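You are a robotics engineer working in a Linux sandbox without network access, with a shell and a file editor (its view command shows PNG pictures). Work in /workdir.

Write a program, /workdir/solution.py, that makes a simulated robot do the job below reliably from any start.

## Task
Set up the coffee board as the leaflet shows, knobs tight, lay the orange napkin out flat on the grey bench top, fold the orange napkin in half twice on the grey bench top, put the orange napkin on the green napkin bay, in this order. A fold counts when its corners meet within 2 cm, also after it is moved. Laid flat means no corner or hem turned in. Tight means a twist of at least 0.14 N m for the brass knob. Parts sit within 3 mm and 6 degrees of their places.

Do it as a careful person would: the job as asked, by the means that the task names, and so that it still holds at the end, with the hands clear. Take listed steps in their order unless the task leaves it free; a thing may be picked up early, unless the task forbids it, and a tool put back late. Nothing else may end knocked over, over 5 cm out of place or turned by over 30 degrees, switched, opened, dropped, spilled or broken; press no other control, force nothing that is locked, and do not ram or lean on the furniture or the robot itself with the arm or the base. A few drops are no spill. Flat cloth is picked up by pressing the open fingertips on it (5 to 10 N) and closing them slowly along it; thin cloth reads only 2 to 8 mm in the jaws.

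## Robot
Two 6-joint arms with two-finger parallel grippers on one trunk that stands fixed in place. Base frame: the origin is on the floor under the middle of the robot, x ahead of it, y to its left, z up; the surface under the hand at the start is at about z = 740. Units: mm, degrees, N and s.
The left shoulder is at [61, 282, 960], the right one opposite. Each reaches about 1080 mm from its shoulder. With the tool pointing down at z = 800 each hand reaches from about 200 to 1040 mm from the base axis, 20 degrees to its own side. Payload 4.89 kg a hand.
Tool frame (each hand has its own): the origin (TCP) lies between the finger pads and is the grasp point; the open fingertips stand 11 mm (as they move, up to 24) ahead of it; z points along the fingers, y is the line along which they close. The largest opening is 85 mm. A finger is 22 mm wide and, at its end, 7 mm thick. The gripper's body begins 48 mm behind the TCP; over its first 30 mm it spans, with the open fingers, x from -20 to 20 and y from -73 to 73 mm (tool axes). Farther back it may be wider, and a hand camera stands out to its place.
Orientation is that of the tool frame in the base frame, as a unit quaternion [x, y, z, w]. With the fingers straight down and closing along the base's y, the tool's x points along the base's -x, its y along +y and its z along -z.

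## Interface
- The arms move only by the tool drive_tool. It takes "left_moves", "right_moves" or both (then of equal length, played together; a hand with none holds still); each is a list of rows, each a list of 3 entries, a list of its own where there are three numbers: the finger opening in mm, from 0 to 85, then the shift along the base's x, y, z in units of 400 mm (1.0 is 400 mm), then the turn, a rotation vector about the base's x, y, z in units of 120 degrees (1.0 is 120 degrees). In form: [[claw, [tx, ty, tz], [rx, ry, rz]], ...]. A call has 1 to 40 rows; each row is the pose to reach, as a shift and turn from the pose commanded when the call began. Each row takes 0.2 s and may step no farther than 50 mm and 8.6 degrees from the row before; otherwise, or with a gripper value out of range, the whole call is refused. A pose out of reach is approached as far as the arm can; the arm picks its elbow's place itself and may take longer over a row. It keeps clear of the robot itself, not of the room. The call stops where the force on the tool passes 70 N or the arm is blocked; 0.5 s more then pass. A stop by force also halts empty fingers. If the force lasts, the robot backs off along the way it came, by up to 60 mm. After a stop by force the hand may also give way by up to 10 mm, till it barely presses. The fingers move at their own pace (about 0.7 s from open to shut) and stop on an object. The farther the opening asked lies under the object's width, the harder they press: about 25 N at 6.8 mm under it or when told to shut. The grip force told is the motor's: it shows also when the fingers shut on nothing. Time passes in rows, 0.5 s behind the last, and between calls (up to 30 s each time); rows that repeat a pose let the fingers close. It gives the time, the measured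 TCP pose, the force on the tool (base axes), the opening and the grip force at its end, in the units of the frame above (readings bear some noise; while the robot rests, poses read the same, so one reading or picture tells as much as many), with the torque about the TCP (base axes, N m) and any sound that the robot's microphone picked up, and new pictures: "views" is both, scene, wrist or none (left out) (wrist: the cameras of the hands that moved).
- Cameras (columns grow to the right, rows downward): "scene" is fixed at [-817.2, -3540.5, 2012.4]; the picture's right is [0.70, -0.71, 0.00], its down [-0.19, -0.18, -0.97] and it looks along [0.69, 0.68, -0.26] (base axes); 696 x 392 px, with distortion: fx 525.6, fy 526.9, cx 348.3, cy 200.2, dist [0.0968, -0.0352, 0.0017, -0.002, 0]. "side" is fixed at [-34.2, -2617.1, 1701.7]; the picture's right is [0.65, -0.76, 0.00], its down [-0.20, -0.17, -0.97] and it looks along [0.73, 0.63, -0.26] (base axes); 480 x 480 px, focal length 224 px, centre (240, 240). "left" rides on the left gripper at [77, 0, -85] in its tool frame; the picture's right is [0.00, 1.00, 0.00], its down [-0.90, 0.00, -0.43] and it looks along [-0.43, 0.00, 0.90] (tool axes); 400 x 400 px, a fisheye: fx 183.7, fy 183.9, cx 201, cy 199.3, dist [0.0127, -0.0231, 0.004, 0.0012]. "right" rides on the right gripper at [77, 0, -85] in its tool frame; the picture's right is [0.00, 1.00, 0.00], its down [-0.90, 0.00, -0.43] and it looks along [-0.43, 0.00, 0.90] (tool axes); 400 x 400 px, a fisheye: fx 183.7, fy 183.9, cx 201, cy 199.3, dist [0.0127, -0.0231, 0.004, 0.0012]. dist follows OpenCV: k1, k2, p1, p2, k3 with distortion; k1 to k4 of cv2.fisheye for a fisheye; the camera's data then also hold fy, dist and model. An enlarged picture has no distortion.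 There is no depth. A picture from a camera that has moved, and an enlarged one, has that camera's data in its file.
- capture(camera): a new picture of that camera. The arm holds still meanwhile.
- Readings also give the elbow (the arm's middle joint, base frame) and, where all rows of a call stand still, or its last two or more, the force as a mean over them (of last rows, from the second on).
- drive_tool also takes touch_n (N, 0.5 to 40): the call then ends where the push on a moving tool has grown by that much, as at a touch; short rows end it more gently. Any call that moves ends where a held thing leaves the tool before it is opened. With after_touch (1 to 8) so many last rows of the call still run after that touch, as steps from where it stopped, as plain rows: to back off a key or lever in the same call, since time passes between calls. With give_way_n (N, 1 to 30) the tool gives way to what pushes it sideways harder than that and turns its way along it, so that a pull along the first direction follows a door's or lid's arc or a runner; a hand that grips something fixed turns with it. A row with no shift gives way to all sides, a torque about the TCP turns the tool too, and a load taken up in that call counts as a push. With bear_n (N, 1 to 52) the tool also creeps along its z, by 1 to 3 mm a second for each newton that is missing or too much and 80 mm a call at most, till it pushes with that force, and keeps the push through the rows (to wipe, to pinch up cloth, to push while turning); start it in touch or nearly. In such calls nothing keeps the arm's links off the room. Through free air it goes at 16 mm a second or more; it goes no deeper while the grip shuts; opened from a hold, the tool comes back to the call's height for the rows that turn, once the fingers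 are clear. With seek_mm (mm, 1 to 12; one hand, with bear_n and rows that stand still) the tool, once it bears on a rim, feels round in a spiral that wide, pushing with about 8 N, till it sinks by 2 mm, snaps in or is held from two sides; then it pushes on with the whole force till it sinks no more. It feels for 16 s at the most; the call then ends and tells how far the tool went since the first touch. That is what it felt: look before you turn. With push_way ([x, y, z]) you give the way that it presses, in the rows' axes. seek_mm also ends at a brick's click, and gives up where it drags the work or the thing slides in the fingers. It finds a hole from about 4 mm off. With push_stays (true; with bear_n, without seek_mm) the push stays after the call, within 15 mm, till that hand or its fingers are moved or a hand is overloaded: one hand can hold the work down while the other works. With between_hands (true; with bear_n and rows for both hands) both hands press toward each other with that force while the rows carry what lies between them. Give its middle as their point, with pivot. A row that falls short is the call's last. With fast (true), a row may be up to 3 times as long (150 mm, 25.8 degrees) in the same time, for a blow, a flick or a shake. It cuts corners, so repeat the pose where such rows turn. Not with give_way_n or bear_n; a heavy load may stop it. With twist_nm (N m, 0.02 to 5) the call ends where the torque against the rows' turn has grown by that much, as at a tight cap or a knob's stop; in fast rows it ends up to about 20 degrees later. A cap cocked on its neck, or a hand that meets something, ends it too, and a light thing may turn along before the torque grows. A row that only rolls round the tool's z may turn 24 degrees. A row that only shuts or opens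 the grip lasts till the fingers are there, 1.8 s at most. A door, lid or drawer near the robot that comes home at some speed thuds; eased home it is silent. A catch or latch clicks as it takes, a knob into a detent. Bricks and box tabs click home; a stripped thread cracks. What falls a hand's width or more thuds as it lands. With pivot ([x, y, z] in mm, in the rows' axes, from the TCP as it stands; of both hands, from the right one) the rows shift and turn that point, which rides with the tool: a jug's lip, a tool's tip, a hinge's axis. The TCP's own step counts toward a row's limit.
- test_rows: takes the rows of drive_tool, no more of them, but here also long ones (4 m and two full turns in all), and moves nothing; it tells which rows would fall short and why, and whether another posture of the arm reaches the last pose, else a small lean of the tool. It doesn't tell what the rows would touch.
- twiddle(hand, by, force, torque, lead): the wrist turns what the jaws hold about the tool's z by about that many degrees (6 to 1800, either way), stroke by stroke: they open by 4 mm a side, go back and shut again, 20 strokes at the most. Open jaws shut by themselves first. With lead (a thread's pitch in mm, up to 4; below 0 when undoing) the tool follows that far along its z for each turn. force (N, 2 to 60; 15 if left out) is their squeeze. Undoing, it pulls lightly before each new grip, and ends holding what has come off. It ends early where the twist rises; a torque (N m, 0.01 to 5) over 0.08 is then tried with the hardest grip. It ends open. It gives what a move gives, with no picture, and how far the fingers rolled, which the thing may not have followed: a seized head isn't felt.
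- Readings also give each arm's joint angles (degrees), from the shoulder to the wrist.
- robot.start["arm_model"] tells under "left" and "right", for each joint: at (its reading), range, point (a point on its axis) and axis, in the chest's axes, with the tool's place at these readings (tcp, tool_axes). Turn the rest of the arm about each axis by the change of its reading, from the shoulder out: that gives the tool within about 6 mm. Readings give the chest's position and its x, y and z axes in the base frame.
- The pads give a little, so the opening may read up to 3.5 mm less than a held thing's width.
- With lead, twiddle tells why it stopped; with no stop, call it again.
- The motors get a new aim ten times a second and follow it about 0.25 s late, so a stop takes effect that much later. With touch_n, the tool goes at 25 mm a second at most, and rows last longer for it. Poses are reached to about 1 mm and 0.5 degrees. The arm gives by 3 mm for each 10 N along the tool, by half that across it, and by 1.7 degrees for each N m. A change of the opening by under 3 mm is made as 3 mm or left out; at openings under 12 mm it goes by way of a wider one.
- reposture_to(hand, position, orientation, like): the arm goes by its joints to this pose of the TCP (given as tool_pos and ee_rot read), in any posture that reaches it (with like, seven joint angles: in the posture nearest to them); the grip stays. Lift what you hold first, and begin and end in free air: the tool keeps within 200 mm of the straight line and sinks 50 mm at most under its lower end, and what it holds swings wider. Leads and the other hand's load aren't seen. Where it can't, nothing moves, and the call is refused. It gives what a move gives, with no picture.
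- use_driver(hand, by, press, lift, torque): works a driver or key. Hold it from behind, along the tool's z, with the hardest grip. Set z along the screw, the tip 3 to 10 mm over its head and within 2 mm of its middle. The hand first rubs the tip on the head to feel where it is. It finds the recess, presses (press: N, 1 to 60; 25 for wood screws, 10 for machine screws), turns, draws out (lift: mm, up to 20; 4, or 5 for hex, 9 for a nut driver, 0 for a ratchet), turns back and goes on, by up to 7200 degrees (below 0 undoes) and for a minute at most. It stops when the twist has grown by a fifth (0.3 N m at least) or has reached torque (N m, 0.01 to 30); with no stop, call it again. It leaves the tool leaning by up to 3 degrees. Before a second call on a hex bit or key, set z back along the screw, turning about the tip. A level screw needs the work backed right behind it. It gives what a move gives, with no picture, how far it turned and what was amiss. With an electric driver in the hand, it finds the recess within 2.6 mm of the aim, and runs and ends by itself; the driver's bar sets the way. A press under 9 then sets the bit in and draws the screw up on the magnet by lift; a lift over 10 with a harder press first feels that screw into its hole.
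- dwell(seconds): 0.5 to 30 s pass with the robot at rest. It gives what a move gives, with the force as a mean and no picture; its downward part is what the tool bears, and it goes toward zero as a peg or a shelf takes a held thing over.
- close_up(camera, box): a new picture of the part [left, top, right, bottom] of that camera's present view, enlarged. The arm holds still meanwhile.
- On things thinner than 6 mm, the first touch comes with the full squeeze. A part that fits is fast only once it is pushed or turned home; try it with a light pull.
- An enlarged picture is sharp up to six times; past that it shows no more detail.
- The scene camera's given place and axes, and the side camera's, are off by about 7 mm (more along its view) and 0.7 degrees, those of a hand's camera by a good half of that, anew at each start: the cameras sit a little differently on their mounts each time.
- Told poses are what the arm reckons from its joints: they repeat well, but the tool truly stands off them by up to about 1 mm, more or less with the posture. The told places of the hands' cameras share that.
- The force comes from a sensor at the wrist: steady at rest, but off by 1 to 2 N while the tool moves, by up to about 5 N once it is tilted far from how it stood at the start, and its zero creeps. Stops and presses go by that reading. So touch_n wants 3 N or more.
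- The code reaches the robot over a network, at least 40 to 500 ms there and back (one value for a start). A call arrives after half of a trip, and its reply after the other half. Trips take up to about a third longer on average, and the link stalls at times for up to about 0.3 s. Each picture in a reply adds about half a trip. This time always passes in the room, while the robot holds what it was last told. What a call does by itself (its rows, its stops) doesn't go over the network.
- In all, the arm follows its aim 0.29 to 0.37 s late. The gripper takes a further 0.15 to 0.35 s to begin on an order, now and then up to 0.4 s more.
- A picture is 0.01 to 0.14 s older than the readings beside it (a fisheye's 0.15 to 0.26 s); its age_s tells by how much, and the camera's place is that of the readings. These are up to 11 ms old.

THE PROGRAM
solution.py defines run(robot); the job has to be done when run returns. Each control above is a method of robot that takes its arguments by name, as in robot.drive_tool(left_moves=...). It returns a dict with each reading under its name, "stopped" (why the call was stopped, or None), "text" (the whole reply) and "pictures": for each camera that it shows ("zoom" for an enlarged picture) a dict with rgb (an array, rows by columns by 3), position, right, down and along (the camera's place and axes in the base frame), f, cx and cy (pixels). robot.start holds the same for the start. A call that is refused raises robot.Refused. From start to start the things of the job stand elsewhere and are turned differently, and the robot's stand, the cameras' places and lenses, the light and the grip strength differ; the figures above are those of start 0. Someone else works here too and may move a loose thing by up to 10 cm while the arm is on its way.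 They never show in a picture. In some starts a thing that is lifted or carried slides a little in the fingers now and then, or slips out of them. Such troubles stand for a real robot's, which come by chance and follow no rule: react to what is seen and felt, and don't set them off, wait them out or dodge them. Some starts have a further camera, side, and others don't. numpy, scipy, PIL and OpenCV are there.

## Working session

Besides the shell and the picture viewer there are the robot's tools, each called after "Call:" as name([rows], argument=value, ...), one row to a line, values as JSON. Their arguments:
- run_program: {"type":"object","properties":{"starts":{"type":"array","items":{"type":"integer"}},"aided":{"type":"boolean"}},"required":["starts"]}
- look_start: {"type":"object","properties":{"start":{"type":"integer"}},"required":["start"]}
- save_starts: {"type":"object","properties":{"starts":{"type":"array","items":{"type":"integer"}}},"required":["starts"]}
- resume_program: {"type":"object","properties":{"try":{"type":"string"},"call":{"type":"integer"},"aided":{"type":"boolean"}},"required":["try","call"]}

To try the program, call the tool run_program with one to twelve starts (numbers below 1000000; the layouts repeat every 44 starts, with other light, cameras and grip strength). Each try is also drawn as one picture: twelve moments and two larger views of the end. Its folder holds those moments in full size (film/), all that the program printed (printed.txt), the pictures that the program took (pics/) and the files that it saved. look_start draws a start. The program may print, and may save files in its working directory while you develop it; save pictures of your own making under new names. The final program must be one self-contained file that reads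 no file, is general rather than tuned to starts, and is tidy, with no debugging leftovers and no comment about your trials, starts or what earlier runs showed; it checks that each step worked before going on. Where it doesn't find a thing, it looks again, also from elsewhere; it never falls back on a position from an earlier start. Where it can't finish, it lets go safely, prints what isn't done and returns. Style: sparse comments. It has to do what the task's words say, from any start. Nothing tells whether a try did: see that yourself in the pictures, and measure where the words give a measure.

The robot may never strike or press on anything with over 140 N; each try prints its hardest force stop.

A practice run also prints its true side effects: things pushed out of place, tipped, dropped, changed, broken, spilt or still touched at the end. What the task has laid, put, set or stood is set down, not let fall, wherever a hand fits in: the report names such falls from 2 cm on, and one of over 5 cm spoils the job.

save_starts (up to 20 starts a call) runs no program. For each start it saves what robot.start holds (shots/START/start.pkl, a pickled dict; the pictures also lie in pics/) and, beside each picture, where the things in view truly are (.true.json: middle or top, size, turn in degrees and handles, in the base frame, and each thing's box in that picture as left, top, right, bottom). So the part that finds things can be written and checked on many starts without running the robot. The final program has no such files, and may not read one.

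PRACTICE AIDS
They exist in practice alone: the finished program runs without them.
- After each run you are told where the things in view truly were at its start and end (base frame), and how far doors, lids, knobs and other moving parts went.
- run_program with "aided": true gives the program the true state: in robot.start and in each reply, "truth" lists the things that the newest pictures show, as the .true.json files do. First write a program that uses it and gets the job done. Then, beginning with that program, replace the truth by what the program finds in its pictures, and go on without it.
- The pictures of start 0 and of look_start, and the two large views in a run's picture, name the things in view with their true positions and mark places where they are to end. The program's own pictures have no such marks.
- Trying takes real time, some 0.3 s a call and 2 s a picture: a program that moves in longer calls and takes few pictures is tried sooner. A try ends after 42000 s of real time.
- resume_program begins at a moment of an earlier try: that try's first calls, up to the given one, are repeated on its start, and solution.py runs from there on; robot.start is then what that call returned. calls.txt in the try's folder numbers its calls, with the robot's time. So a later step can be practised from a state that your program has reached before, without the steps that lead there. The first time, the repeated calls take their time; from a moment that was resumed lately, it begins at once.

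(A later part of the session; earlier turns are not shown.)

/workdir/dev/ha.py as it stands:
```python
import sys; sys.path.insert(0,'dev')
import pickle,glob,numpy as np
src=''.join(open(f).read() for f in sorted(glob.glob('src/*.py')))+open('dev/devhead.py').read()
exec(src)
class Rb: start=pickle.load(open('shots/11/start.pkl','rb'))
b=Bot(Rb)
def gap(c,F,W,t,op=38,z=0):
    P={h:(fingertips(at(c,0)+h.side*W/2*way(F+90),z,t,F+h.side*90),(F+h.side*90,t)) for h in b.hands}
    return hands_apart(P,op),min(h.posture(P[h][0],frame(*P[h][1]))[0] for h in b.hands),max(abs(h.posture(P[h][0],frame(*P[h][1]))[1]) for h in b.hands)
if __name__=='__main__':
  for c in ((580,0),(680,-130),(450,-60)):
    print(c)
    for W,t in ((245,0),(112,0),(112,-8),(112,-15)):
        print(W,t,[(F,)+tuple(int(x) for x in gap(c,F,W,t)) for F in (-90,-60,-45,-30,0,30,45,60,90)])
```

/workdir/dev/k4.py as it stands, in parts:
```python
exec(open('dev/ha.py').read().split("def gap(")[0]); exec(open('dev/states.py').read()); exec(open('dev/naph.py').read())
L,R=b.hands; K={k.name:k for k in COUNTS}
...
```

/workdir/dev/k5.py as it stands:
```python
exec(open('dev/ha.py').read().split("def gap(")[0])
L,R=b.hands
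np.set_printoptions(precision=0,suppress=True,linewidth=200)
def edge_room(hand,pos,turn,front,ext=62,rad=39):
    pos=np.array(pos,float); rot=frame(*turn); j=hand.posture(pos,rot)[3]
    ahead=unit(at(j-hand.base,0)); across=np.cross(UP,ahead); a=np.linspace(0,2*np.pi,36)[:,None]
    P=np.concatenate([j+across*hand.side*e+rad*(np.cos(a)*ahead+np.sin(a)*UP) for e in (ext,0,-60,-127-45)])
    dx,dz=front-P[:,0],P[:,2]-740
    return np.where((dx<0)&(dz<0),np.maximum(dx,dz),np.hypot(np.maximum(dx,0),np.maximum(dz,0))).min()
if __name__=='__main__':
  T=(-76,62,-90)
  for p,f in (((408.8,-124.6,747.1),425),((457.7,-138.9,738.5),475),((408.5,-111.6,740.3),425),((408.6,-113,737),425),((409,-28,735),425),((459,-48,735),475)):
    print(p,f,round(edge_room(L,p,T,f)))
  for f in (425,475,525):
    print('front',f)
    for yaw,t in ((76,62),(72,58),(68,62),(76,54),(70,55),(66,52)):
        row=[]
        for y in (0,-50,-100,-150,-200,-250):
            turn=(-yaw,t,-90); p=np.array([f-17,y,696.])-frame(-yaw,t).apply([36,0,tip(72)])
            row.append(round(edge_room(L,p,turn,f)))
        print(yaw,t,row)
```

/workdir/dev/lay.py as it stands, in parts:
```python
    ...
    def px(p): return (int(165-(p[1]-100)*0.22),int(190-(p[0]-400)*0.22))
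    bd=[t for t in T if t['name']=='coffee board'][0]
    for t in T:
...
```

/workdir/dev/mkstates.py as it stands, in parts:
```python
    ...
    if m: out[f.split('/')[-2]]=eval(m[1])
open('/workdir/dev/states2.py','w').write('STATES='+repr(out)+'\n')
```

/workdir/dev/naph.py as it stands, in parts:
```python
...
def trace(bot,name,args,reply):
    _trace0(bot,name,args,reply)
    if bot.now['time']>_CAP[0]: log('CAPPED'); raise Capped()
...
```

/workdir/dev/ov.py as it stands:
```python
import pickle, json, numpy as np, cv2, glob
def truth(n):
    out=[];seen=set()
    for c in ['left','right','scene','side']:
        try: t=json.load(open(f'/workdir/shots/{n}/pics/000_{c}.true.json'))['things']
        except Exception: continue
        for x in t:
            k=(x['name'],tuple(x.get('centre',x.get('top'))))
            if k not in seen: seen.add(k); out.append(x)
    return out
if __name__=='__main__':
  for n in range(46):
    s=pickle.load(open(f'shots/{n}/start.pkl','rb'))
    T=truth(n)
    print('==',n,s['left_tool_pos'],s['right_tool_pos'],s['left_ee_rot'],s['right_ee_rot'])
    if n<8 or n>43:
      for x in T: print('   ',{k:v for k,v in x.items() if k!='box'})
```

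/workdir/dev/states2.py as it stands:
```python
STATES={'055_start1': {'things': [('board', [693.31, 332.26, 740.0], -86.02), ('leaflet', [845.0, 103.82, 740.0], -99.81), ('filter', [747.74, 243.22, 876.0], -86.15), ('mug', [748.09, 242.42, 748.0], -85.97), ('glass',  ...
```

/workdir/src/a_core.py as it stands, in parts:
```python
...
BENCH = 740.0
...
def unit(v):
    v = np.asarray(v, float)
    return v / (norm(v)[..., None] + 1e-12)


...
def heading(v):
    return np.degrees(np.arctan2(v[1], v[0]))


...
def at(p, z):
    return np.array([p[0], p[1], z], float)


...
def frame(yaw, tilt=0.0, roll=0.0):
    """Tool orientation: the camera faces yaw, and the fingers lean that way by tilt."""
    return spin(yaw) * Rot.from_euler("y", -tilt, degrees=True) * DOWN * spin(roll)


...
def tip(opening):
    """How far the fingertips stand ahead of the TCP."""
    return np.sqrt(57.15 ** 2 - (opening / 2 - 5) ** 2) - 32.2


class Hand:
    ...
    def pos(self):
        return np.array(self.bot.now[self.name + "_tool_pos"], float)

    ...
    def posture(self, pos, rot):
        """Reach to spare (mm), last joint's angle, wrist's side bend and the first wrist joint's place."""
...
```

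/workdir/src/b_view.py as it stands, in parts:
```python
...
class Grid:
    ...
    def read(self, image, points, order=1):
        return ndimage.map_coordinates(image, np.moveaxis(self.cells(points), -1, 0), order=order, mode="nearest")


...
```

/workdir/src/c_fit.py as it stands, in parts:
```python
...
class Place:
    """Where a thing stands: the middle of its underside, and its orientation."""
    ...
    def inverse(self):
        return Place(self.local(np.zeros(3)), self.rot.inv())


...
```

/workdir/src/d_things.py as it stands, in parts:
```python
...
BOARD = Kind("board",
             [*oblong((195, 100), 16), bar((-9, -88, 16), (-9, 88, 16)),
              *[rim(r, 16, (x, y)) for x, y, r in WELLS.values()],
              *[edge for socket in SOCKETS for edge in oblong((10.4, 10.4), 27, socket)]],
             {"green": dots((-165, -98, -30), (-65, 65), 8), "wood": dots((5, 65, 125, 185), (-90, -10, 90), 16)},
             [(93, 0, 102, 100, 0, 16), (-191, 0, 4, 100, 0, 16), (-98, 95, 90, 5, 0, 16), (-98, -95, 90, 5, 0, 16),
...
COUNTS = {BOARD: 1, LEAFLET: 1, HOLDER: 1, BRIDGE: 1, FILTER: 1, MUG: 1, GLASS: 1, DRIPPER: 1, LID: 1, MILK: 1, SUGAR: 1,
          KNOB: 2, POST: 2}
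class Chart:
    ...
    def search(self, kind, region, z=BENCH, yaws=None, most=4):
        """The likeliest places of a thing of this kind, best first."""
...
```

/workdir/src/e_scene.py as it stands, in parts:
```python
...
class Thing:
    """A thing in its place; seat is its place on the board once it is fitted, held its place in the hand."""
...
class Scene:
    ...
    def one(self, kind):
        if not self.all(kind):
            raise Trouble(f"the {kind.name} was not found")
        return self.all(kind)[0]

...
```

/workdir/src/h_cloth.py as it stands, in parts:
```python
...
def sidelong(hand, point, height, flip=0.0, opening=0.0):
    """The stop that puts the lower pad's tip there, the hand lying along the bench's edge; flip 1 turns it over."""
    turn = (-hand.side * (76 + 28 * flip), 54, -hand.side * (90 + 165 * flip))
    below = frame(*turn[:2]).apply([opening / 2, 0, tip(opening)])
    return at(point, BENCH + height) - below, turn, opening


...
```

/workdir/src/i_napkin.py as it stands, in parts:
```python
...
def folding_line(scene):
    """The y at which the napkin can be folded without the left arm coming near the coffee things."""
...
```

```bash
cd /workdir && cat > dev/k7.py <<'EOF'
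exec(open('dev/k5.py').read().split("if __name__")[0]); exec(open('dev/states2.py').read()); exec(open('dev/naph.py').read())
from ov import truth
K={k.name:k for k in COUNTS}
def finished(n):
    T=truth(n); bd=[t for t in T if t['name']=='coffee board'][0]; B=Place(at(bd['centre'],740),bd['yaw'])
    st=STATES['058_start7']; th=[(K[a],Place(p,y)) for a,p,y in st['things'] if a not in('post holder','leaflet')]
    B0=[p for k,p in th if k is BOARD][0]
    sc=Scene(b); sc.things=[Thing(k,B*(B0.inverse()*p)) for k,p in th]
    X=min((425,475,525),key=lambda X:abs(bd['centre'][0]-X-280)); sc.fronts=[X-4]
    return sc
if __name__=='__main__':
    T=(-76,54,-90)
    for p,f in (((410.7,-210.5,736.7),425),((406,-209.5,747.7),425),((461.8,-257,737.8),475),((410.3,-216.5,736.7),425)):
        print(p,f,round(edge_room(L,p,T,f)))
    import re
    for s in (2,13,18,19,17,3):
        for l in open(f'runs/058_start{s}/trace.txt'):
            m=re.search(r'left \[(.*?)\] w=(\S+)',l)
            if m:
                p=eval(m[1])
                if p[2]<745 and float(m[2])>70: f=STATES[f'058_start{s}']['fronts'][0]+4; print(s,p,round(edge_room(L,p,T,f)),'leant' in l)
    for n in range(44):
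        sc=finished(n); B=sc.one(BOARD).place; y=folding_line(sc)
        p,t,_=sidelong(L,(sc.front-13,y+110),-44,0,78); q,u,_=sidelong(L,(sc.front+190,y+110),17,1)
        print(n,sc.front+4,B.pos[:2].round(),round(B.yaw),'line',round(y),round(y-B.pos[1]),'left y',round(p[1]),'edge',round(edge_room(L,p,t,sc.front+4)),'slack',round(L.posture(q,frame(*u))[0]))
EOF
python3 dev/k7.py | awk '!s[$0]++' | cut -c1-150
```

```text
(410.7, -210.5, 736.7) 425 25
(406, -209.5, 747.7) 425 36
(461.8, -257, 737.8) 475 26
(410.3, -216.5, 736.7) 425 25
2 (461.2, -188.4, 736.2) 27 False
2 (461.8, -257.0, 737.8) 26 True
2 (461.1, -188.8, 735.5) 27 False
2 (461.4, -254.4, 737.9) 26 True
13 (410.5, -169.6, 734.8) 25 False
18 (411.4, -156.4, 735.3) 26 False
18 (410.7, -210.5, 736.7) 25 True
18 (411.0, -210.5, 737.0) 26 True
18 (410.5, -191.8, 735.8) 25 True
18 (410.9, -192.9, 736.0) 25 True
18 (410.8, -210.7, 736.3) 25 True
18 (410.9, -211.0, 736.2) 25 True
18 (411.8, -207.2, 736.3) 25 True
18 (411.9, -207.3, 736.3) 25 True
18 (411.2, -210.1, 735.9) 24 True
18 (411.4, -210.1, 735.9) 24 True
18 (410.5, -204.6, 736.4) 25 True
18 (410.7, -204.5, 736.5) 25 True
18 (410.6, -205.4, 736.2) 25 True
18 (410.8, -205.4, 736.1) 25 True
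18 (410.7, -199.9, 736.3) 25 True
18 (411.1, -200.0, 736.1) 25 True
18 (410.4, -202.5, 736.0) 25 True
18 (410.6, -202.5, 735.9) 25 True
18 (410.4, -210.8, 736.4) 25 True
18 (410.6, -210.8, 736.3) 25 True
18 (410.5, -208.9, 736.4) 25 True
18 (410.6, -208.8, 736.3) 25 True
19 (410.3, -216.5, 736.7) 25 True
19 (410.4, -216.4, 736.7) 25 True
19 (411.3, -211.6, 736.6) 25 True
19 (411.4, -211.6, 736.5) 25 True
19 (411.5, -208.8, 737.5) 26 True
19 (411.7, -208.7, 737.4) 26 True
19 (410.8, -208.8, 736.6) 25 True
19 (411.0, -208.8, 736.9) 26 True
19 (410.8, -210.4, 736.9) 25 True
19 (411.2, -210.2, 737.0) 26 True
19 (410.5, -204.8, 736.3) 25 True
19 (410.6, -204.8, 736.3) 25 True
17 (411.3, -52.8, 735.6) 51 False
17 (411.5, -117.1, 735.2) 31 False
17 (410.4, 5.2, 735.7) 82 False
3 (411.7, -88.4, 735.0) 38 False
3 (410.9, -152.6, 736.1) 27 False
3 (410.9, -20.8, 736.0) 67 False
0 475.0 [759. 265.] -93 line -265 -530 left y -166 edge 29 slack 177
1 425.0 [694. 332.] -86 line -188 -520 left y -89 edge 38 slack 260
2 475.0 [751. 244.] -91 line -286 -530 left y -187 edge 27 slack 166
3 425.0 [706. 348.] -92 line -182 -530 left y -83 edge 40 slack 263
4 525.0 [783. 249.] -91 line -351 -600 left y -252 edge 26 slack 86
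5 475.0 [752. 283.] -92 line -247 -530 left y -148 edge 32 slack 186
6 475.0 [744. 375.] -93 line -165 -540 left y -66 edge 55 slack 223
7 425.0 [715. 449.] -91 line -61 -510 left y 38 edge 104 slack 284
8 425.0 [703. 230.] -87 line -290 -520 left y -191 edge 25 slack 206
9 475.0 [761. 381.] -93 line -139 -520 left y -40 edge 66 slack 232
10 475.0 [754. 394.] -92 line -136 -530 left y -37 edge 67 slack 233
11 425.0 [710. 403.] -92 line -117 -520 left y -18 edge 68 slack 288
12 475.0 [772. 204.] -91 line -286 -490 left y -187 edge 27 slack 166
13 425.0 [723. 221.] -91 line -269 -490 left y -170 edge 26 slack 218
14 425.0 [711. 326.] -88 line -184 -510 left y -85 edge 40 slack 262
15 475.0 [766. 414.] -90 line -86 -500 left y 13 edge 94 slack 248
16 425.0 [718. 345.] -91 line -155 -500 left y -56 edge 50 slack 274
17 425.0 [698. 369.] -87 line -151 -520 left y -52 edge 52 slack 276
18 425.0 [702. 273.] -92 line -257 -530 left y -158 edge 26 slack 225
19 425.0 [693. 238.] -89 line -352 -590 left y -253 edge 23 slack 166
20 475.0 [749. 391.] -90 line -139 -530 left y -40 edge 66 slack 232
21 425.0 [696. 433.] -95 line -107 -540 left y -8 edge 74 slack 291
22 425.0 [723. 378.] -90 line -112 -490 left y -13 edge 71 slack 289
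23 425.0 [714. 397.] -88 line -103 -500 left y -4 edge 76 slack 292
24 475.0 [749. 267.] -90 line -263 -530 left y -164 edge 29 slack 178
25 425.0 [705. 390.] -90 line -130 -520 left y -31 edge 61 slack 283
26 425.0 [717. 333.] -92 line -177 -510 left y -78 edge 42 slack 265
27 425.0 [700. 322.] -92 line -208 -530 left y -109 edge 33 slack 250
28 425.0 [717. 329.] -89 line -171 -500 left y -72 edge 44 slack 267
29 425.0 [702. 349.] -89 line -171 -520 left y -72 edge 44 slack 267
30 425.0 [692. 470.] -87 line -60 -530 left y 39 edge 104 slack 284
31 425.0 [695. 392.] -92 line -148 -540 left y -49 edge 53 slack 277
32 425.0 [717. 242.] -91 line -268 -510 left y -169 edge 26 slack 218
33 425.0 [717. 220.] -92 line -290 -510 left y -191 edge 25 slack 206
34 425.0 [690. 350.] -92 line -190 -540 left y -91 edge 38 slack 259
35 425.0 [722. 315.] -91 line -175 -490 left y -76 edge 42 slack 266
36 475.0 [763. 410.] -89 line -100 -510 left y -1 edge 86 slack 244
37 475.0 [750. 401.] -87 line -119 -520 left y -20 edge 76 slack 239
38 425.0 [696. 296.] -91 line -234 -530 left y -135 edge 28 slack 237
39 425.0 [708. 427.] -90 line -93 -520 left y 6 edge 82 slack 292
40 425.0 [720. 391.] -91 line -109 -500 left y -10 edge 73 slack 290
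41 425.0 [704. 417.] -95 line -123 -540 left y -24 edge 65 slack 286
42 425.0 [710. 339.] -89 line -171 -510 left y -72 edge 44 slack 267
43 425.0 [707. 360.] -85 line -140 -500 left y -41 edge 56 slack 280
```

```bash
cd /workdir && cat > dev/k8.py <<'EOF'
exec(open('dev/k7.py').read().split("if __name__")[0])
M=Rb.start['arm_model']; CH=np.array(Rb.start['chest position'])
def fk(name,q):
    m=M[name]; P=np.array(m['point'],float); A=np.array(m['axis'],float); t=np.array(m['tcp'],float); Rt=np.array(m['tool_axes'],float)
    for i in range(7):
        r=Rot.from_rotvec(A[i]*(q[i]-m['at'][i]),degrees=True); c=P[i].copy()
        P[i:]=r.apply(P[i:]-c)+c; A[i:]=r.apply(A[i:]); t=r.apply(t-c)+c; Rt=r.apply(Rt)
    return P+CH,A,t+CH,Rt
if __name__=='__main__':
    np.set_printoptions(precision=2)
    for k,v in M['left'].items(): print(k,v)
    P,A,t,Rt=fk('left',[27.6, 85.0, 0.0, 6.1, 58.7, 44.4, 113.9]); print(P,A,t,Rt,sep='\n')
    print(L.posture(t,frame(-104,54,-255)),L.span,L.offset,L.link,L.length,L.base)
    print(frame(-104,54,-255).as_matrix().T)
EOF
python3 dev/k8.py; sed -n 228,246p runs/058_start2/log.txt | cut -c1-400; sed -n 492,502p runs/058_start2/trace.txt | cut -c1-500
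```

```text
   far x [182,175] true-est [[3,3,0]] [[3,-4,1]]
   placed c471 [3,-12,-31]#3 [2,5,-29]#2 [1.6, 1.6] PAIRS [-14,2,32]=35 [-15,4,31]=35 top 33
   free c475 [] PAIRS [0,2,1]=2 [3,2,0]=4 top 10
s19 t1398 c478 folds 1 sh 0.51 size [138,277] yaw -1 at [591,-286] sq [129,104] | open 0.51 PAIRS [0,2,1]=2 [3,2,0]=4 top 10
s20 t1424 c486 lined sh 0.50 size [279,137] yaw -3 at [638,-286] sq [128,102] | open 0.5 PAIRS [2,0,0]=2 [-4,5,1]=6 top 9
   edge x [-21,247,252,-23] true-est [[3,2,-9],[0,1,-7]] [[6,-5,-1],[2,-1,-1]] [[1,128,-1]] [[2,131,-6]]
  scoop [(2.3, array([ 1.6, -4.9,  2.3])), (2.9, array([1.9, 3. , 2.1]))]
   scooped c495 [0,4,-29]#0 [-71,27,68]#0 [2.3, 2.9] PAIRS [-4,4,0]=6 [-1,2,3]=4 top 21
   expected x [171,176] true-est [[11,-6,2],[8,-1,3]] [[6,127,2]]
   far x [178,176] true-est [[4,-1,0],[1,4,1]] [[6,132,1]]
SHORT left [ 635.1 -226.3  793. ] [ 647.17 -224.56  771.54] [-464.   54. -255.] [27.6, 85.0, 0.0, 6.1, 58.7, 44.4, 113.9] eft joints allow a turn about the tool's z of: [280.0, -60.0]
right joints allow a turn about the tool's z of: [70.0, -280.0]
chest position: [0.0, 0.0, 960.1]
chest axes: [[1.0, 0.0, 0.0], [0.0, 1.0, 0.0], [0.0, 0.0, 1.0]]
head pan, tilt: [3.3, 44.5]
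hardest press of base, trunk or arm so far: 46 N
 trouble the left hand did not get to its place
s22 t1524 c514 folds 1 sh 0.30 size [126,220] yaw 30 at [667,-135] sq [66,144] | open 0.31 PAIRS [-23,-33,3]=40 [-13,9,1]=16 top 49
s23 t1528 c517 look sh 0.29 size [125,220] yaw 30 at [667,-135] sq [71,142] | open 0.31 PAIRS [-23,-33,3]=40 [-13,9,1]=16 top 49
492 t=1447.7 rt=2423 drive_tool {} left [477.6, -153.1, 900.0] w=78.4 F=[-0.1, 0.3, 0.6] right [478.5, -423.5, 899.9] w=80.0 F=[1.1, 0.7, -0.4]  ['head pan, tilt: [3.3, 44.5]']
493 t=1451.3 rt=2425 drive_tool {} left [460.8, -209.2, 829.8] w=78.4 F=[1.9, 1.2, 0.0] right [460.8, -366.0, 830.1] w=80.0 F=[1.6, -2.3, -1.7]  ['head pan, tilt: [3.3, 44.5]']
494 t=1455.6 rt=2428 drive_tool {} left [461.8, -257.0, 737.8] w=80.0 F=[2.8, 3.6, -1.0] right [460.3, -317.4, 736.0] w=78.8 F=[1.0, -4.5, -1.5]  ['the left forearm leant on something, up to 52 N', 'head pan, tilt: [3.3, 44.5]', 'hardest press of base, trunk or arm so far: 46 N']
495 t=1460.6 rt=2441 drive_tool {} left [452.5, -231.4, 755.6] w=2.3 F=[1.6, -4.9, 2.3] right [453.7, -346.9, 755.7] w=2.9 F=[1.9, 3.0, 2.1]  ['the left forearm leant on something, up to 38 N', 'head pan, tilt: [3.3, 44.5]', 'hardest press of base, trunk or arm so far: 46 N']
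496 t=1464.2 rt=2458 drive_tool {} left [459.2, -230.0, 882.8] w=2.0 F=[2.5, -8.5, -1.7] right [459.2, -345.9, 883.0] w=2.0 F=[1.1, 7.1, -2.2]  ['head pan, tilt: [3.3, 44.5]', 'hardest press of base, trunk or arm so far: 46 N']
497 t=1467.5 rt=2472 drive_tool {} left [571.1, -221.1, 855.2] w=2.0 F=[3.4, -13.6, -1.2] right [573.9, -340.1, 854.4] w=2.0 F=[-0.5, 13.0, -1.9]  ['head pan, tilt: [3.3, 44.5]', 'hardest press of base, trunk or arm so far: 46 N']
498 t=1467.5 rt=2474 close_up {'camera': 'left', 'box': [22, 119, 205, 301]}  
499 t=1467.5 rt=2478 close_up {'camera': 'right', 'box': [196, 127, 380, 311]}  
500 t=1472.8 rt=2498 drive_tool {} left [637.1, -227.3, 793.0] w=2.0 F=[6.1, -20.7, -2.3] right [630.7, -343.8, 791.6] w=2.9 F=[-2.1, 19.1, -1.1]  ['left hand out of reach, approached as far as the arm can: row 13 (row 13: joint 3 at its end (1 is at the shoulder); short by 1.0 mm and 5.0 degrees)', 'head pan, tilt: [3.3, 44.5]', 'hardest press of base, trunk or arm so far: 46 N']
501 t=1474.4 rt=2504 drive_tool {} left [636.2, -227.0, 793.4] w=2.0 F=[6.2, -20.9, -2.6] right [630.7, -343.7, 791.7] w=2.9 F=[-2.0, 19.6, -1.4]  ['left hand out of reach, approached as far as the arm can: row 1 (row 1: joint 3 at its end (1 is at the shoulder); short by 1.0 mm and 8.0 degrees)', 'head pan, tilt: [3.3, 44.5]', 'hardest press of base, trunk or arm so far: 46 N']
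502 t=1475.8 rt=2509 drive_tool {} left [635.1, -226.3, 793.0] w=2.0 F=[6.6, -21.1, -2.8] right [630.7, -343.2, 790.8] w=2.9 F=[-2.7, 19.8, -0.8]  ['left hand out of reach, approached as far as the arm can: row 1 (row 1: joint 3 at its end (1 is at the shoulder); short by 1.0 mm and 8.0 degrees)', 'head pan, tilt: [3.3, 44.5]', 'hardest press of base, trunk or arm so far: 46 N']Traceback (most recent call last):
  File "/workdir/dev/k8.py", line 1, in <module>
    exec(open('dev/k7.py').read().split("if __name__")[0])
    ~~~~^^^^^^^^^^^^^^^^^^^^^^^^^^^^^^^^^^^^^^^^^^^^^^^^^^
  File "<string>", line 1
    exec(open('dev/k5.py').read().split("
                                        ^
SyntaxError: unterminated string literal (detected at line 1)
```

```bash
cd /workdir && sed -i '1s/.*/exec(open("dev\/k7.py").read().rsplit("if __name__",1)[0])/' dev/k8.py && python3 dev/k8.py
```

```text
at [-19.87, 12.12, 0.0, 98.52, 110.61, 90.01, -19.88]
range [[-170.0, 170.0], [-95.0, 112.0], [0.0, 0.0], [2.0, 164.0], [-66.0, 273.0], [-170.0, 170.0], [-175.0, 175.0]]
point [[60.0, 420.0, 0.0], [106.9, 290.2, 0.0], [106.9, 290.2, 0.0], [146.3, 443.7, 415.5], [491.3, 568.4, 277.4], [534.5, 449.0, 277.4], [628.5, 482.9, 177.3]]
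axis [[0.0, 0.0, -1.0], [-0.3398, 0.9405, 0.0], [0.0, 0.0, 0.0], [-0.3398, 0.9405, 0.0], [0.3398, -0.9405, 0.0], [0.9405, 0.3398, -0.0004], [0.0005, 0.0, 1.0]]
slides [False, False, False, False, False, False, False]
tcp [628.4, 482.9, 35.3]
tool_axes [[-1.0, 0.0002, 0.0005], [0.0002, 1.0, 0.0], [-0.0005, 0.0, -1.0]]
[[  59.9   419.9   960.  ]
 [  -4.05  297.6   960.  ]
 [  -4.05  297.6   960.  ]
 [ 431.8   217.49  997.05]
 [ 779.12   35.93  989.6 ]
 [ 720.32  -76.61  989.57]
 [ 728.76 -161.76  876.95]]
[[ 0.    0.   -1.  ]
 [ 0.46  0.89 -0.  ]
 [ 0.    0.    0.  ]
 [ 0.46  0.89  0.  ]
 [-0.46 -0.89 -0.  ]
 [ 0.75 -0.39 -0.54]
 [ 0.66  0.46  0.59]]
[ 634.59 -227.02  793.07]
[[ 0.32 -0.89  0.33]
 [-0.68  0.03  0.73]
 [-0.66 -0.46 -0.59]]
(np.float64(150.6738772599108), np.float64(174.65036893773726), np.float64(-52.22768386299013), array([655.34, 125.64, 907.22])) 816.9479666307275 134.01885000000001 99.96625999999999 242.05304999999996 [ 59.9 419.9 960. ]
[[ 0.9  -0.38  0.21]
 [-0.39 -0.49  0.78]
 [-0.2  -0.78 -0.59]]
```

```bash
cd /workdir && cat > dev/k9.py <<'EOF'
exec(open("dev/k7.py").read().rsplit("if __name__",1)[0])
for T,p,f,hit in [(62,(408.8,-124.6,747.1),425,1),(62,(457.7,-138.9,738.5),475,1),(62,(408.5,-111.6,740.3),425,1),(62,(408.6,-113,737),425,1),(62,(409,-28,735),425,0),(62,(459,-48,735),475,0),
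   (54,(410.7,-210.5,736.7),425,1),(54,(406,-209.5,747.7),425,1),(54,(405.7,-205.3,746.3),425,1),(54,(461.8,-257,737.8),475,1),(54,(410.5,-191.8,735.8),425,1),(54,(410.5,-169.6,734.8),425,0),(54,(461.2,-188.4,736.2),475,0)]:
    j=L.posture(np.array(p),frame(-76,T,-90))[3]; ah=unit(at(j-L.base,0))
    print(T,p,hit,'joint rel edge',(j-[f,0,740])[[0,2]],'swing',round(heading(ah)),'bend',round(L.posture(np.array(p),frame(-76,T,-90))[2]))
EOF
python3 dev/k9.py; grep -n -B1 -A1 "\-191.8, 735.8" runs/058_start18/trace.txt | cut -c1-330
```

```text
62 (408.8, -124.6, 747.1) 1 joint rel edge [-50.  41.] swing -31 bend -38
62 (457.7, -138.9, 738.5) 1 joint rel edge [-56.  33.] swing -30 bend -40
62 (408.5, -111.6, 740.3) 1 joint rel edge [-55.  35.] swing -30 bend -40
62 (408.6, -113, 737) 1 joint rel edge [-54.  31.] swing -30 bend -39
62 (409, -28, 735) 0 joint rel edge [-92.  38.] swing -18 bend -48
62 (459, -48, 735) 0 joint rel edge [-90.  37.] swing -19 bend -48
54 (410.7, -210.5, 736.7) 1 joint rel edge [-24.  64.] swing -41 bend -28
54 (406, -209.5, 747.7) 1 joint rel edge [-28.  75.] swing -41 bend -28
54 (405.7, -205.3, 746.3) 1 joint rel edge [-29.  74.] swing -41 bend -28
54 (461.8, -257, 737.8) 1 joint rel edge [-22.  65.] swing -41 bend -28
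54 (410.5, -191.8, 735.8) 1 joint rel edge [-29.  64.] swing -39 bend -29
54 (410.5, -169.6, 734.8) 0 joint rel edge [-35.  64.] swing -37 bend -30
54 (461.2, -188.4, 736.2) 0 joint rel edge [-39.  66.] swing -36 bend -32
464-464 t=1185.0 rt=2050 drive_tool {} left [410.8, -178.3, 829.3] w=77.1 F=[0.6, -1.0, 0.3] right [410.0, -337.6, 830.5] w=77.9 F=[0.6, -1.4, 0.3]  ['stops so far: 1']
465:465 t=1187.7 rt=2052 drive_tool {} left [410.5, -191.8, 735.8] w=77.1 F=[0.5, -0.4, 0.3] right [411.0, -322.5, 736.1] w=77.9 F=[0.2, -0.4, 0.2] STOP:stopped in row 10 (left hand): the arm was blocked (forearm on something outside); the commanded pose is now the measured one ['the left forearm leant on something, up to 36 N',
466-466 t=1189.2 rt=2054 drive_tool {} left [410.9, -192.9, 736.0] w=77.1 F=[0.6, -0.8, 0.3]  ['the left forearm leant on something, up to 5 N', 'stops so far: 2']
```

```bash
cd /workdir && cat > dev/k10.py <<'EOF'
exec(open("dev/k7.py").read().rsplit("if __name__",1)[0])
def mk(T0,yawf):
    def sidelong(hand, point, height, flip=0.0, opening=0.0):
        t=np.interp(point[1]*hand.side,(-200,-120),(T0,54))
        turn = (-hand.side * (76 + yawf * flip), t, -hand.side * (90 + 165 * flip))
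        below = frame(*turn[:2]).apply([opening / 2, 0, tip(opening)])
        return at(point, BENCH + height) - below, turn, opening
    return sidelong
for T0,yf in ((54,28),(49,28),(49,14)):
  sidelong=mk(T0,yf); print(T0,yf)
  for n in (4,19,2,8,33,12,13,18,38,27,3,7):
    sc=finished(n); B=sc.one(BOARD).place; y=folding_line(sc)
    p,t,_=sidelong(L,(sc.front-13,y+110),-44,0,78); q,u,_=sidelong(L,(sc.front+190,y+110),17,1)
    j=L.posture(p,frame(*t))[3]; r=R.posture(*(lambda a:(a[0],frame(*a[1])))(sidelong(R,(sc.front+190,y-110),17,1))); r2=R.posture(*(lambda a:(a[0],frame(*a[1])))(sidelong(R,(sc.front+190,y+20),17,1)))
    print(n,sc.front+4,'line',round(y-B.pos[1]),'left y',round(p[1]),'room',round(np.hypot(max(sc.front+4-j[0],0),j[2]-740)),'roll0',round(L.posture(p,frame(*t))[1]),'flipped',np.array(L.posture(q,frame(*u))[:3]),np.array(r[:3]),np.array(r2[:3]))
EOF
python3 dev/k10.py; for s in 3 7 9 15 16 17 20; do echo $s; grep -E "left \[.*w=[123]\.. .*right \[.*w=[123]\.. " runs/058_start$s/trace.txt | tail -4 | cut -c1-175; done
```

```text
54 28
4 525.0 line -600 left y -252 room 72 roll0 -65 flipped [ 86. 179. -53.] [154. 106.  36.] [195. 116.  42.]
19 425.0 line -590 left y -253 room 64 roll0 -70 flipped [166. 174. -52.] [246. 103.  32.] [292. 112.  40.]
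2 475.0 line -530 left y -187 room 77 roll0 -63 flipped [ 166. -176.  -54.] [225. 109.  37.] [257. 120.  44.]
8 425.0 line -520 left y -191 room 70 roll0 -66 flipped [ 206. -179.  -53.] [271. 107.  36.] [281. 118.  43.]
33 425.0 line -510 left y -191 room 70 roll0 -66 flipped [ 206. -179.  -53.] [271. 107.  36.] [281. 118.  43.]
12 475.0 line -490 left y -187 room 77 roll0 -63 flipped [ 166. -176.  -54.] [225. 109.  37.] [257. 120.  44.]
13 425.0 line -490 left y -170 room 73 roll0 -65 flipped [ 218. -176.  -53.] [278. 108.  37.] [278. 120.  44.]
18 425.0 line -530 left y -158 room 75 roll0 -64 flipped [ 225. -175.  -54.] [282. 109.  38.] [276. 121.  45.]
38 425.0 line -530 left y -135 room 80 roll0 -62 flipped [ 237. -171.  -54.] [289. 111.  39.] [274. 124.  46.]
27 425.0 line -530 left y -109 room 87 roll0 -60 flipped [ 250. -168.  -54.] [291. 113.  40.] [272. 127.  47.]
3 425.0 line -530 left y -83 room 95 roll0 -57 flipped [ 263. -164.  -54.] [285. 116.  42.] [272. 130.  49.]
7 425.0 line -510 left y 38 room 151 roll0 -38 flipped [ 284. -146.  -52.] [272. 129.  48.] [286. 147.  53.]
49 28
4 525.0 line -560 left y -216 room 96 roll0 -61 flipped [ 106. -177.  -48.] [169. 109.  38.] [203. 119.  44.]
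19 425.0 line -510 left y -175 room 82 roll0 -64 flipped [ 215. -177.  -51.] [277. 108.  37.] [278. 120.  44.]
2 475.0 line -510 left y -169 room 88 roll0 -61 flipped [ 176. -174.  -51.] [231. 110.  39.] [260. 122.  45.]
8 425.0 line -500 left y -173 room 82 roll0 -64 flipped [ 216. -176.  -51.] [278. 108.  37.] [278. 120.  44.]
33 425.0 line -490 left y -173 room 82 roll0 -64 flipped [ 216. -176.  -51.] [278. 108.  37.] [278. 120.  44.]
12 475.0 line -480 left y -179 room 89 roll0 -62 flipped [ 170. -175.  -51.] [228. 110.  38.] [258. 121.  45.]
13 425.0 line -480 left y -162 room 82 roll0 -63 flipped [ 223. -175.  -52.] [282. 109.  38.] [276. 121.  45.]
18 425.0 line -520 left y -149 room 81 roll0 -63 flipped [ 230. -173.  -53.] [285. 110.  38.] [275. 122.  45.]
38 425.0 line -530 left y -136 room 81 roll0 -62 flipped [ 237. -172.  -54.] [289. 111.  39.] [274. 124.  46.]
27 425.0 line -530 left y -109 room 87 roll0 -60 flipped [ 250. -168.  -54.] [291. 113.  40.] [272. 127.  47.]
3 425.0 line -530 left y -83 room 95 roll0 -57 flipped [ 263. -164.  -54.] [285. 116.  42.] [272. 130.  49.]
7 425.0 line -510 left y 38 room 151 roll0 -38 flipped [ 284. -146.  -52.] [272. 129.  48.] [286. 147.  53.]
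49 14
4 525.0 line -480 left y -133 room 96 roll0 -56 flipped [190. 169. -51.] [253. 129.  48.] [275. 144.  52.]
19 425.0 line -480 left y -144 room 81 roll0 -62 flipped [269. 164. -49.] [241. 122.  45.] [211. 139.  51.]
2 475.0 line -480 left y -138 room 88 roll0 -59 flipped [231. 167. -50.] [287. 126.  47.] [261. 142.  52.]
8 425.0 line -480 left y -152 room 81 roll0 -63 flipped [264. 163. -48.] [244. 121.  45.] [212. 138.  51.]
33 425.0 line -480 left y -163 room 82 roll0 -64 flipped [257. 163. -47.] [248. 120.  44.] [214. 136.  50.]
12 475.0 line -480 left y -179 room 89 roll0 -62 flipped [206. 163. -46.] [286. 122.  45.] [266. 136.  50.]
13 425.0 line -480 left y -162 room 82 roll0 -63 flipped [258. 163. -47.] [247. 120.  44.] [213. 137.  50.]
18 425.0 line -480 left y -108 room 87 roll0 -60 flipped [290. 169. -51.] [230. 126.  47.] [209. 145.  52.]
38 425.0 line -480 left y -85 room 94 roll0 -57 flipped [284. 172. -52.] [224. 129.  48.] [209. 149.  53.]
27 425.0 line -480 left y -59 room 103 roll0 -54 flipped [270. 175. -52.] [218. 132.  49.] [211. 153.  53.]
3 425.0 line -480 left y -33 room 114 roll0 -50 flipped [258. 179. -53.] [214. 136.  50.] [214. 158.  54.]
7 425.0 line -480 left y 68 room 170 roll0 -31 flipped [ 221. -163.  -54.] [211. 152.  53.] [243. 175.  54.]
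3
455 t=1144.0 rt=1917 drive_tool {} left [403.5, -124.8, 758.3] w=2.4 F=[2.5, -8.0, 7.7] right [401.8, -239.9, 756.8] w=2.0 F=[0.6, 10.9, 2.1]  ['head pan, tilt: [10.8, 49.7]']
456 t=1147.3 rt=1936 drive_tool {} left [408.6, -123.4, 881.6] w=2.0 F=[1.5, -12.5, 0.9] right [409.2, -240.7, 883.2] w=2.0 F=[0.6, 15.2, 0.2]  ['head pan, tilt: [10.8, 49.7]'
457 t=1150.2 rt=1955 drive_tool {} left [520.1, -117.5, 853.7] w=2.0 F=[1.8, -11.2, 0.9] right [522.5, -235.3, 854.7] w=2.0 F=[0.5, 12.9, 0.7]  ['head pan, tilt: [10.8, 49.7]'
460 t=1153.9 rt=1981 drive_tool {} left [590.8, -129.7, 772.2] w=2.0 F=[-1.4, -17.0, 2.0] right [581.7, -246.8, 771.8] w=2.0 F=[2.2, 19.4, 0.7]  ['head pan, tilt: [10.8, 49.7]
7
569 t=1435.7 rt=2665 drive_tool {} left [402.8, 0.2, 756.6] w=1.9 F=[-1.2, -9.4, 0.2] right [403.4, -118.0, 757.1] w=2.3 F=[-0.4, 11.2, 5.4]  []
570 t=1439.0 rt=2685 drive_tool {} left [409.2, 1.4, 883.6] w=1.9 F=[-1.4, -14.6, -1.5] right [408.5, -117.6, 883.5] w=1.9 F=[-0.5, 16.4, -0.4]  []
571 t=1441.9 rt=2702 drive_tool {} left [522.0, 6.4, 854.4] w=1.9 F=[-1.8, -20.3, -0.7] right [521.0, -114.6, 853.4] w=1.9 F=[-1.0, 22.1, 0.8]  []
574 t=1445.4 rt=2725 drive_tool {} left [598.8, 4.6, 771.9] w=1.9 F=[-2.0, -20.0, -1.3] right [595.8, -116.9, 771.3] w=1.9 F=[-0.9, 21.5, 1.2]  []
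9
540 t=1340.4 rt=2273 drive_tool {} left [453.3, -82.5, 758.0] w=2.9 F=[1.9, -6.6, 4.6] right [453.0, -198.0, 757.0] w=2.9 F=[2.1, 4.3, 8.6]  []
541 t=1343.6 rt=2288 drive_tool {} left [458.3, -82.7, 882.8] w=2.0 F=[1.2, -7.7, -0.3] right [459.2, -197.7, 883.0] w=2.0 F=[2.0, 5.3, 4.1]  []
542 t=1346.5 rt=2302 drive_tool {} left [565.8, -73.5, 853.8] w=2.0 F=[0.8, -12.1, -0.4] right [569.1, -190.8, 854.2] w=2.0 F=[0.8, 10.5, 4.7]  []
545 t=1349.9 rt=2319 drive_tool {} left [643.4, -76.4, 771.9] w=2.3 F=[-0.3, -12.9, -0.3] right [641.1, -194.3, 771.3] w=2.0 F=[2.1, 11.2, 4.8]  []
15
643 t=1566.2 rt=2909 drive_tool {} left [452.4, -29.1, 756.7] w=2.0 F=[-3.4, -10.8, 4.2] right [453.6, -145.3, 757.2] w=2.0 F=[-1.3, 8.6, 4.1]  []
644 t=1569.4 rt=2926 drive_tool {} left [459.5, -28.3, 883.3] w=2.0 F=[-3.1, -19.6, 1.2] right [458.5, -145.0, 882.8] w=2.0 F=[-0.9, 17.0, -0.1]  []
645 t=1572.1 rt=2940 drive_tool {} left [571.9, -19.5, 855.1] w=2.0 F=[-2.4, -22.6, 2.4] right [572.4, -137.6, 854.7] w=2.0 F=[-1.4, 20.4, 0.8]  []
648 t=1575.5 rt=2960 drive_tool {} left [648.3, -21.6, 770.8] w=2.0 F=[-4.4, -27.6, 3.3] right [641.1, -140.8, 771.2] w=2.0 F=[0.8, 25.7, -0.2]  []
16
489 t=1238.2 rt=2360 drive_tool {} left [403.5, -94.0, 758.1] w=2.0 F=[1.5, -7.4, 3.4] right [402.0, -213.6, 756.2] w=2.0 F=[-0.2, 5.0, -0.2]  []
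490 t=1241.6 rt=2373 drive_tool {} left [409.1, -95.1, 883.2] w=2.0 F=[1.2, -10.6, -0.6] right [410.1, -212.3, 884.2] w=2.0 F=[-0.5, 9.0, -2.3]  []
491 t=1244.5 rt=2384 drive_tool {} left [519.9, -88.2, 854.6] w=2.0 F=[1.1, -15.2, -0.7] right [521.4, -207.9, 853.8] w=2.0 F=[-0.6, 14.5, -1.6]  []
494 t=1248.1 rt=2401 drive_tool {} left [596.5, -83.2, 771.0] w=2.0 F=[0.3, -15.7, -0.2] right [598.2, -204.6, 771.4] w=2.0 F=[-0.7, 14.0, -2.0]  []
17
563 t=1644.0 rt=2871 drive_tool {} left [402.2, -89.8, 757.2] w=2.0 F=[0.5, -4.1, 2.4] right [402.7, -208.6, 756.6] w=2.0 F=[-0.8, 11.7, -3.7]  []
564 t=1647.7 rt=2888 drive_tool {} left [409.4, -89.1, 883.6] w=2.0 F=[1.1, -8.2, 0.1] right [409.2, -209.2, 883.1] w=2.0 F=[-1.6, 16.8, -5.0]  []
565 t=1650.9 rt=2903 drive_tool {} left [522.9, -83.2, 855.1] w=2.0 F=[0.3, -10.0, 1.1] right [522.0, -203.9, 854.9] w=2.0 F=[-1.7, 19.7, -4.4]  []
568 t=1655.9 rt=2933 drive_tool {} left [596.7, -88.1, 771.3] w=2.0 F=[-0.7, -9.7, 1.6] right [593.9, -208.7, 771.5] w=2.0 F=[-1.4, 19.2, -4.6]  []
20
526 t=1348.2 rt=2464 drive_tool {} left [453.1, -80.3, 757.3] w=2.1 F=[0.0, -5.9, 1.5] right [453.5, -196.9, 756.7] w=2.1 F=[-3.1, 7.8, 5.5]  ['head pan, tilt: [15.3, 49.5]']
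527 t=1351.5 rt=2479 drive_tool {} left [459.2, -80.3, 883.8] w=2.1 F=[0.6, -7.4, -0.1] right [458.8, -197.5, 882.4] w=2.1 F=[-2.7, 10.1, 1.6]  ['head pan, tilt: [15.3, 49.5]'
528 t=1354.3 rt=2489 drive_tool {} left [574.7, -73.6, 854.8] w=2.1 F=[-0.2, -12.7, 1.7] right [569.8, -193.4, 854.8] w=2.1 F=[-3.3, 16.5, 2.2]  ['head pan, tilt: [15.3, 49.5]
531 t=1357.9 rt=2505 drive_tool {} left [647.1, -79.1, 771.1] w=2.3 F=[-0.6, -15.0, 2.2] right [638.3, -199.7, 771.0] w=2.3 F=[-2.3, 18.7, 2.4]  ['head pan, tilt: [15.3, 49.5]
```

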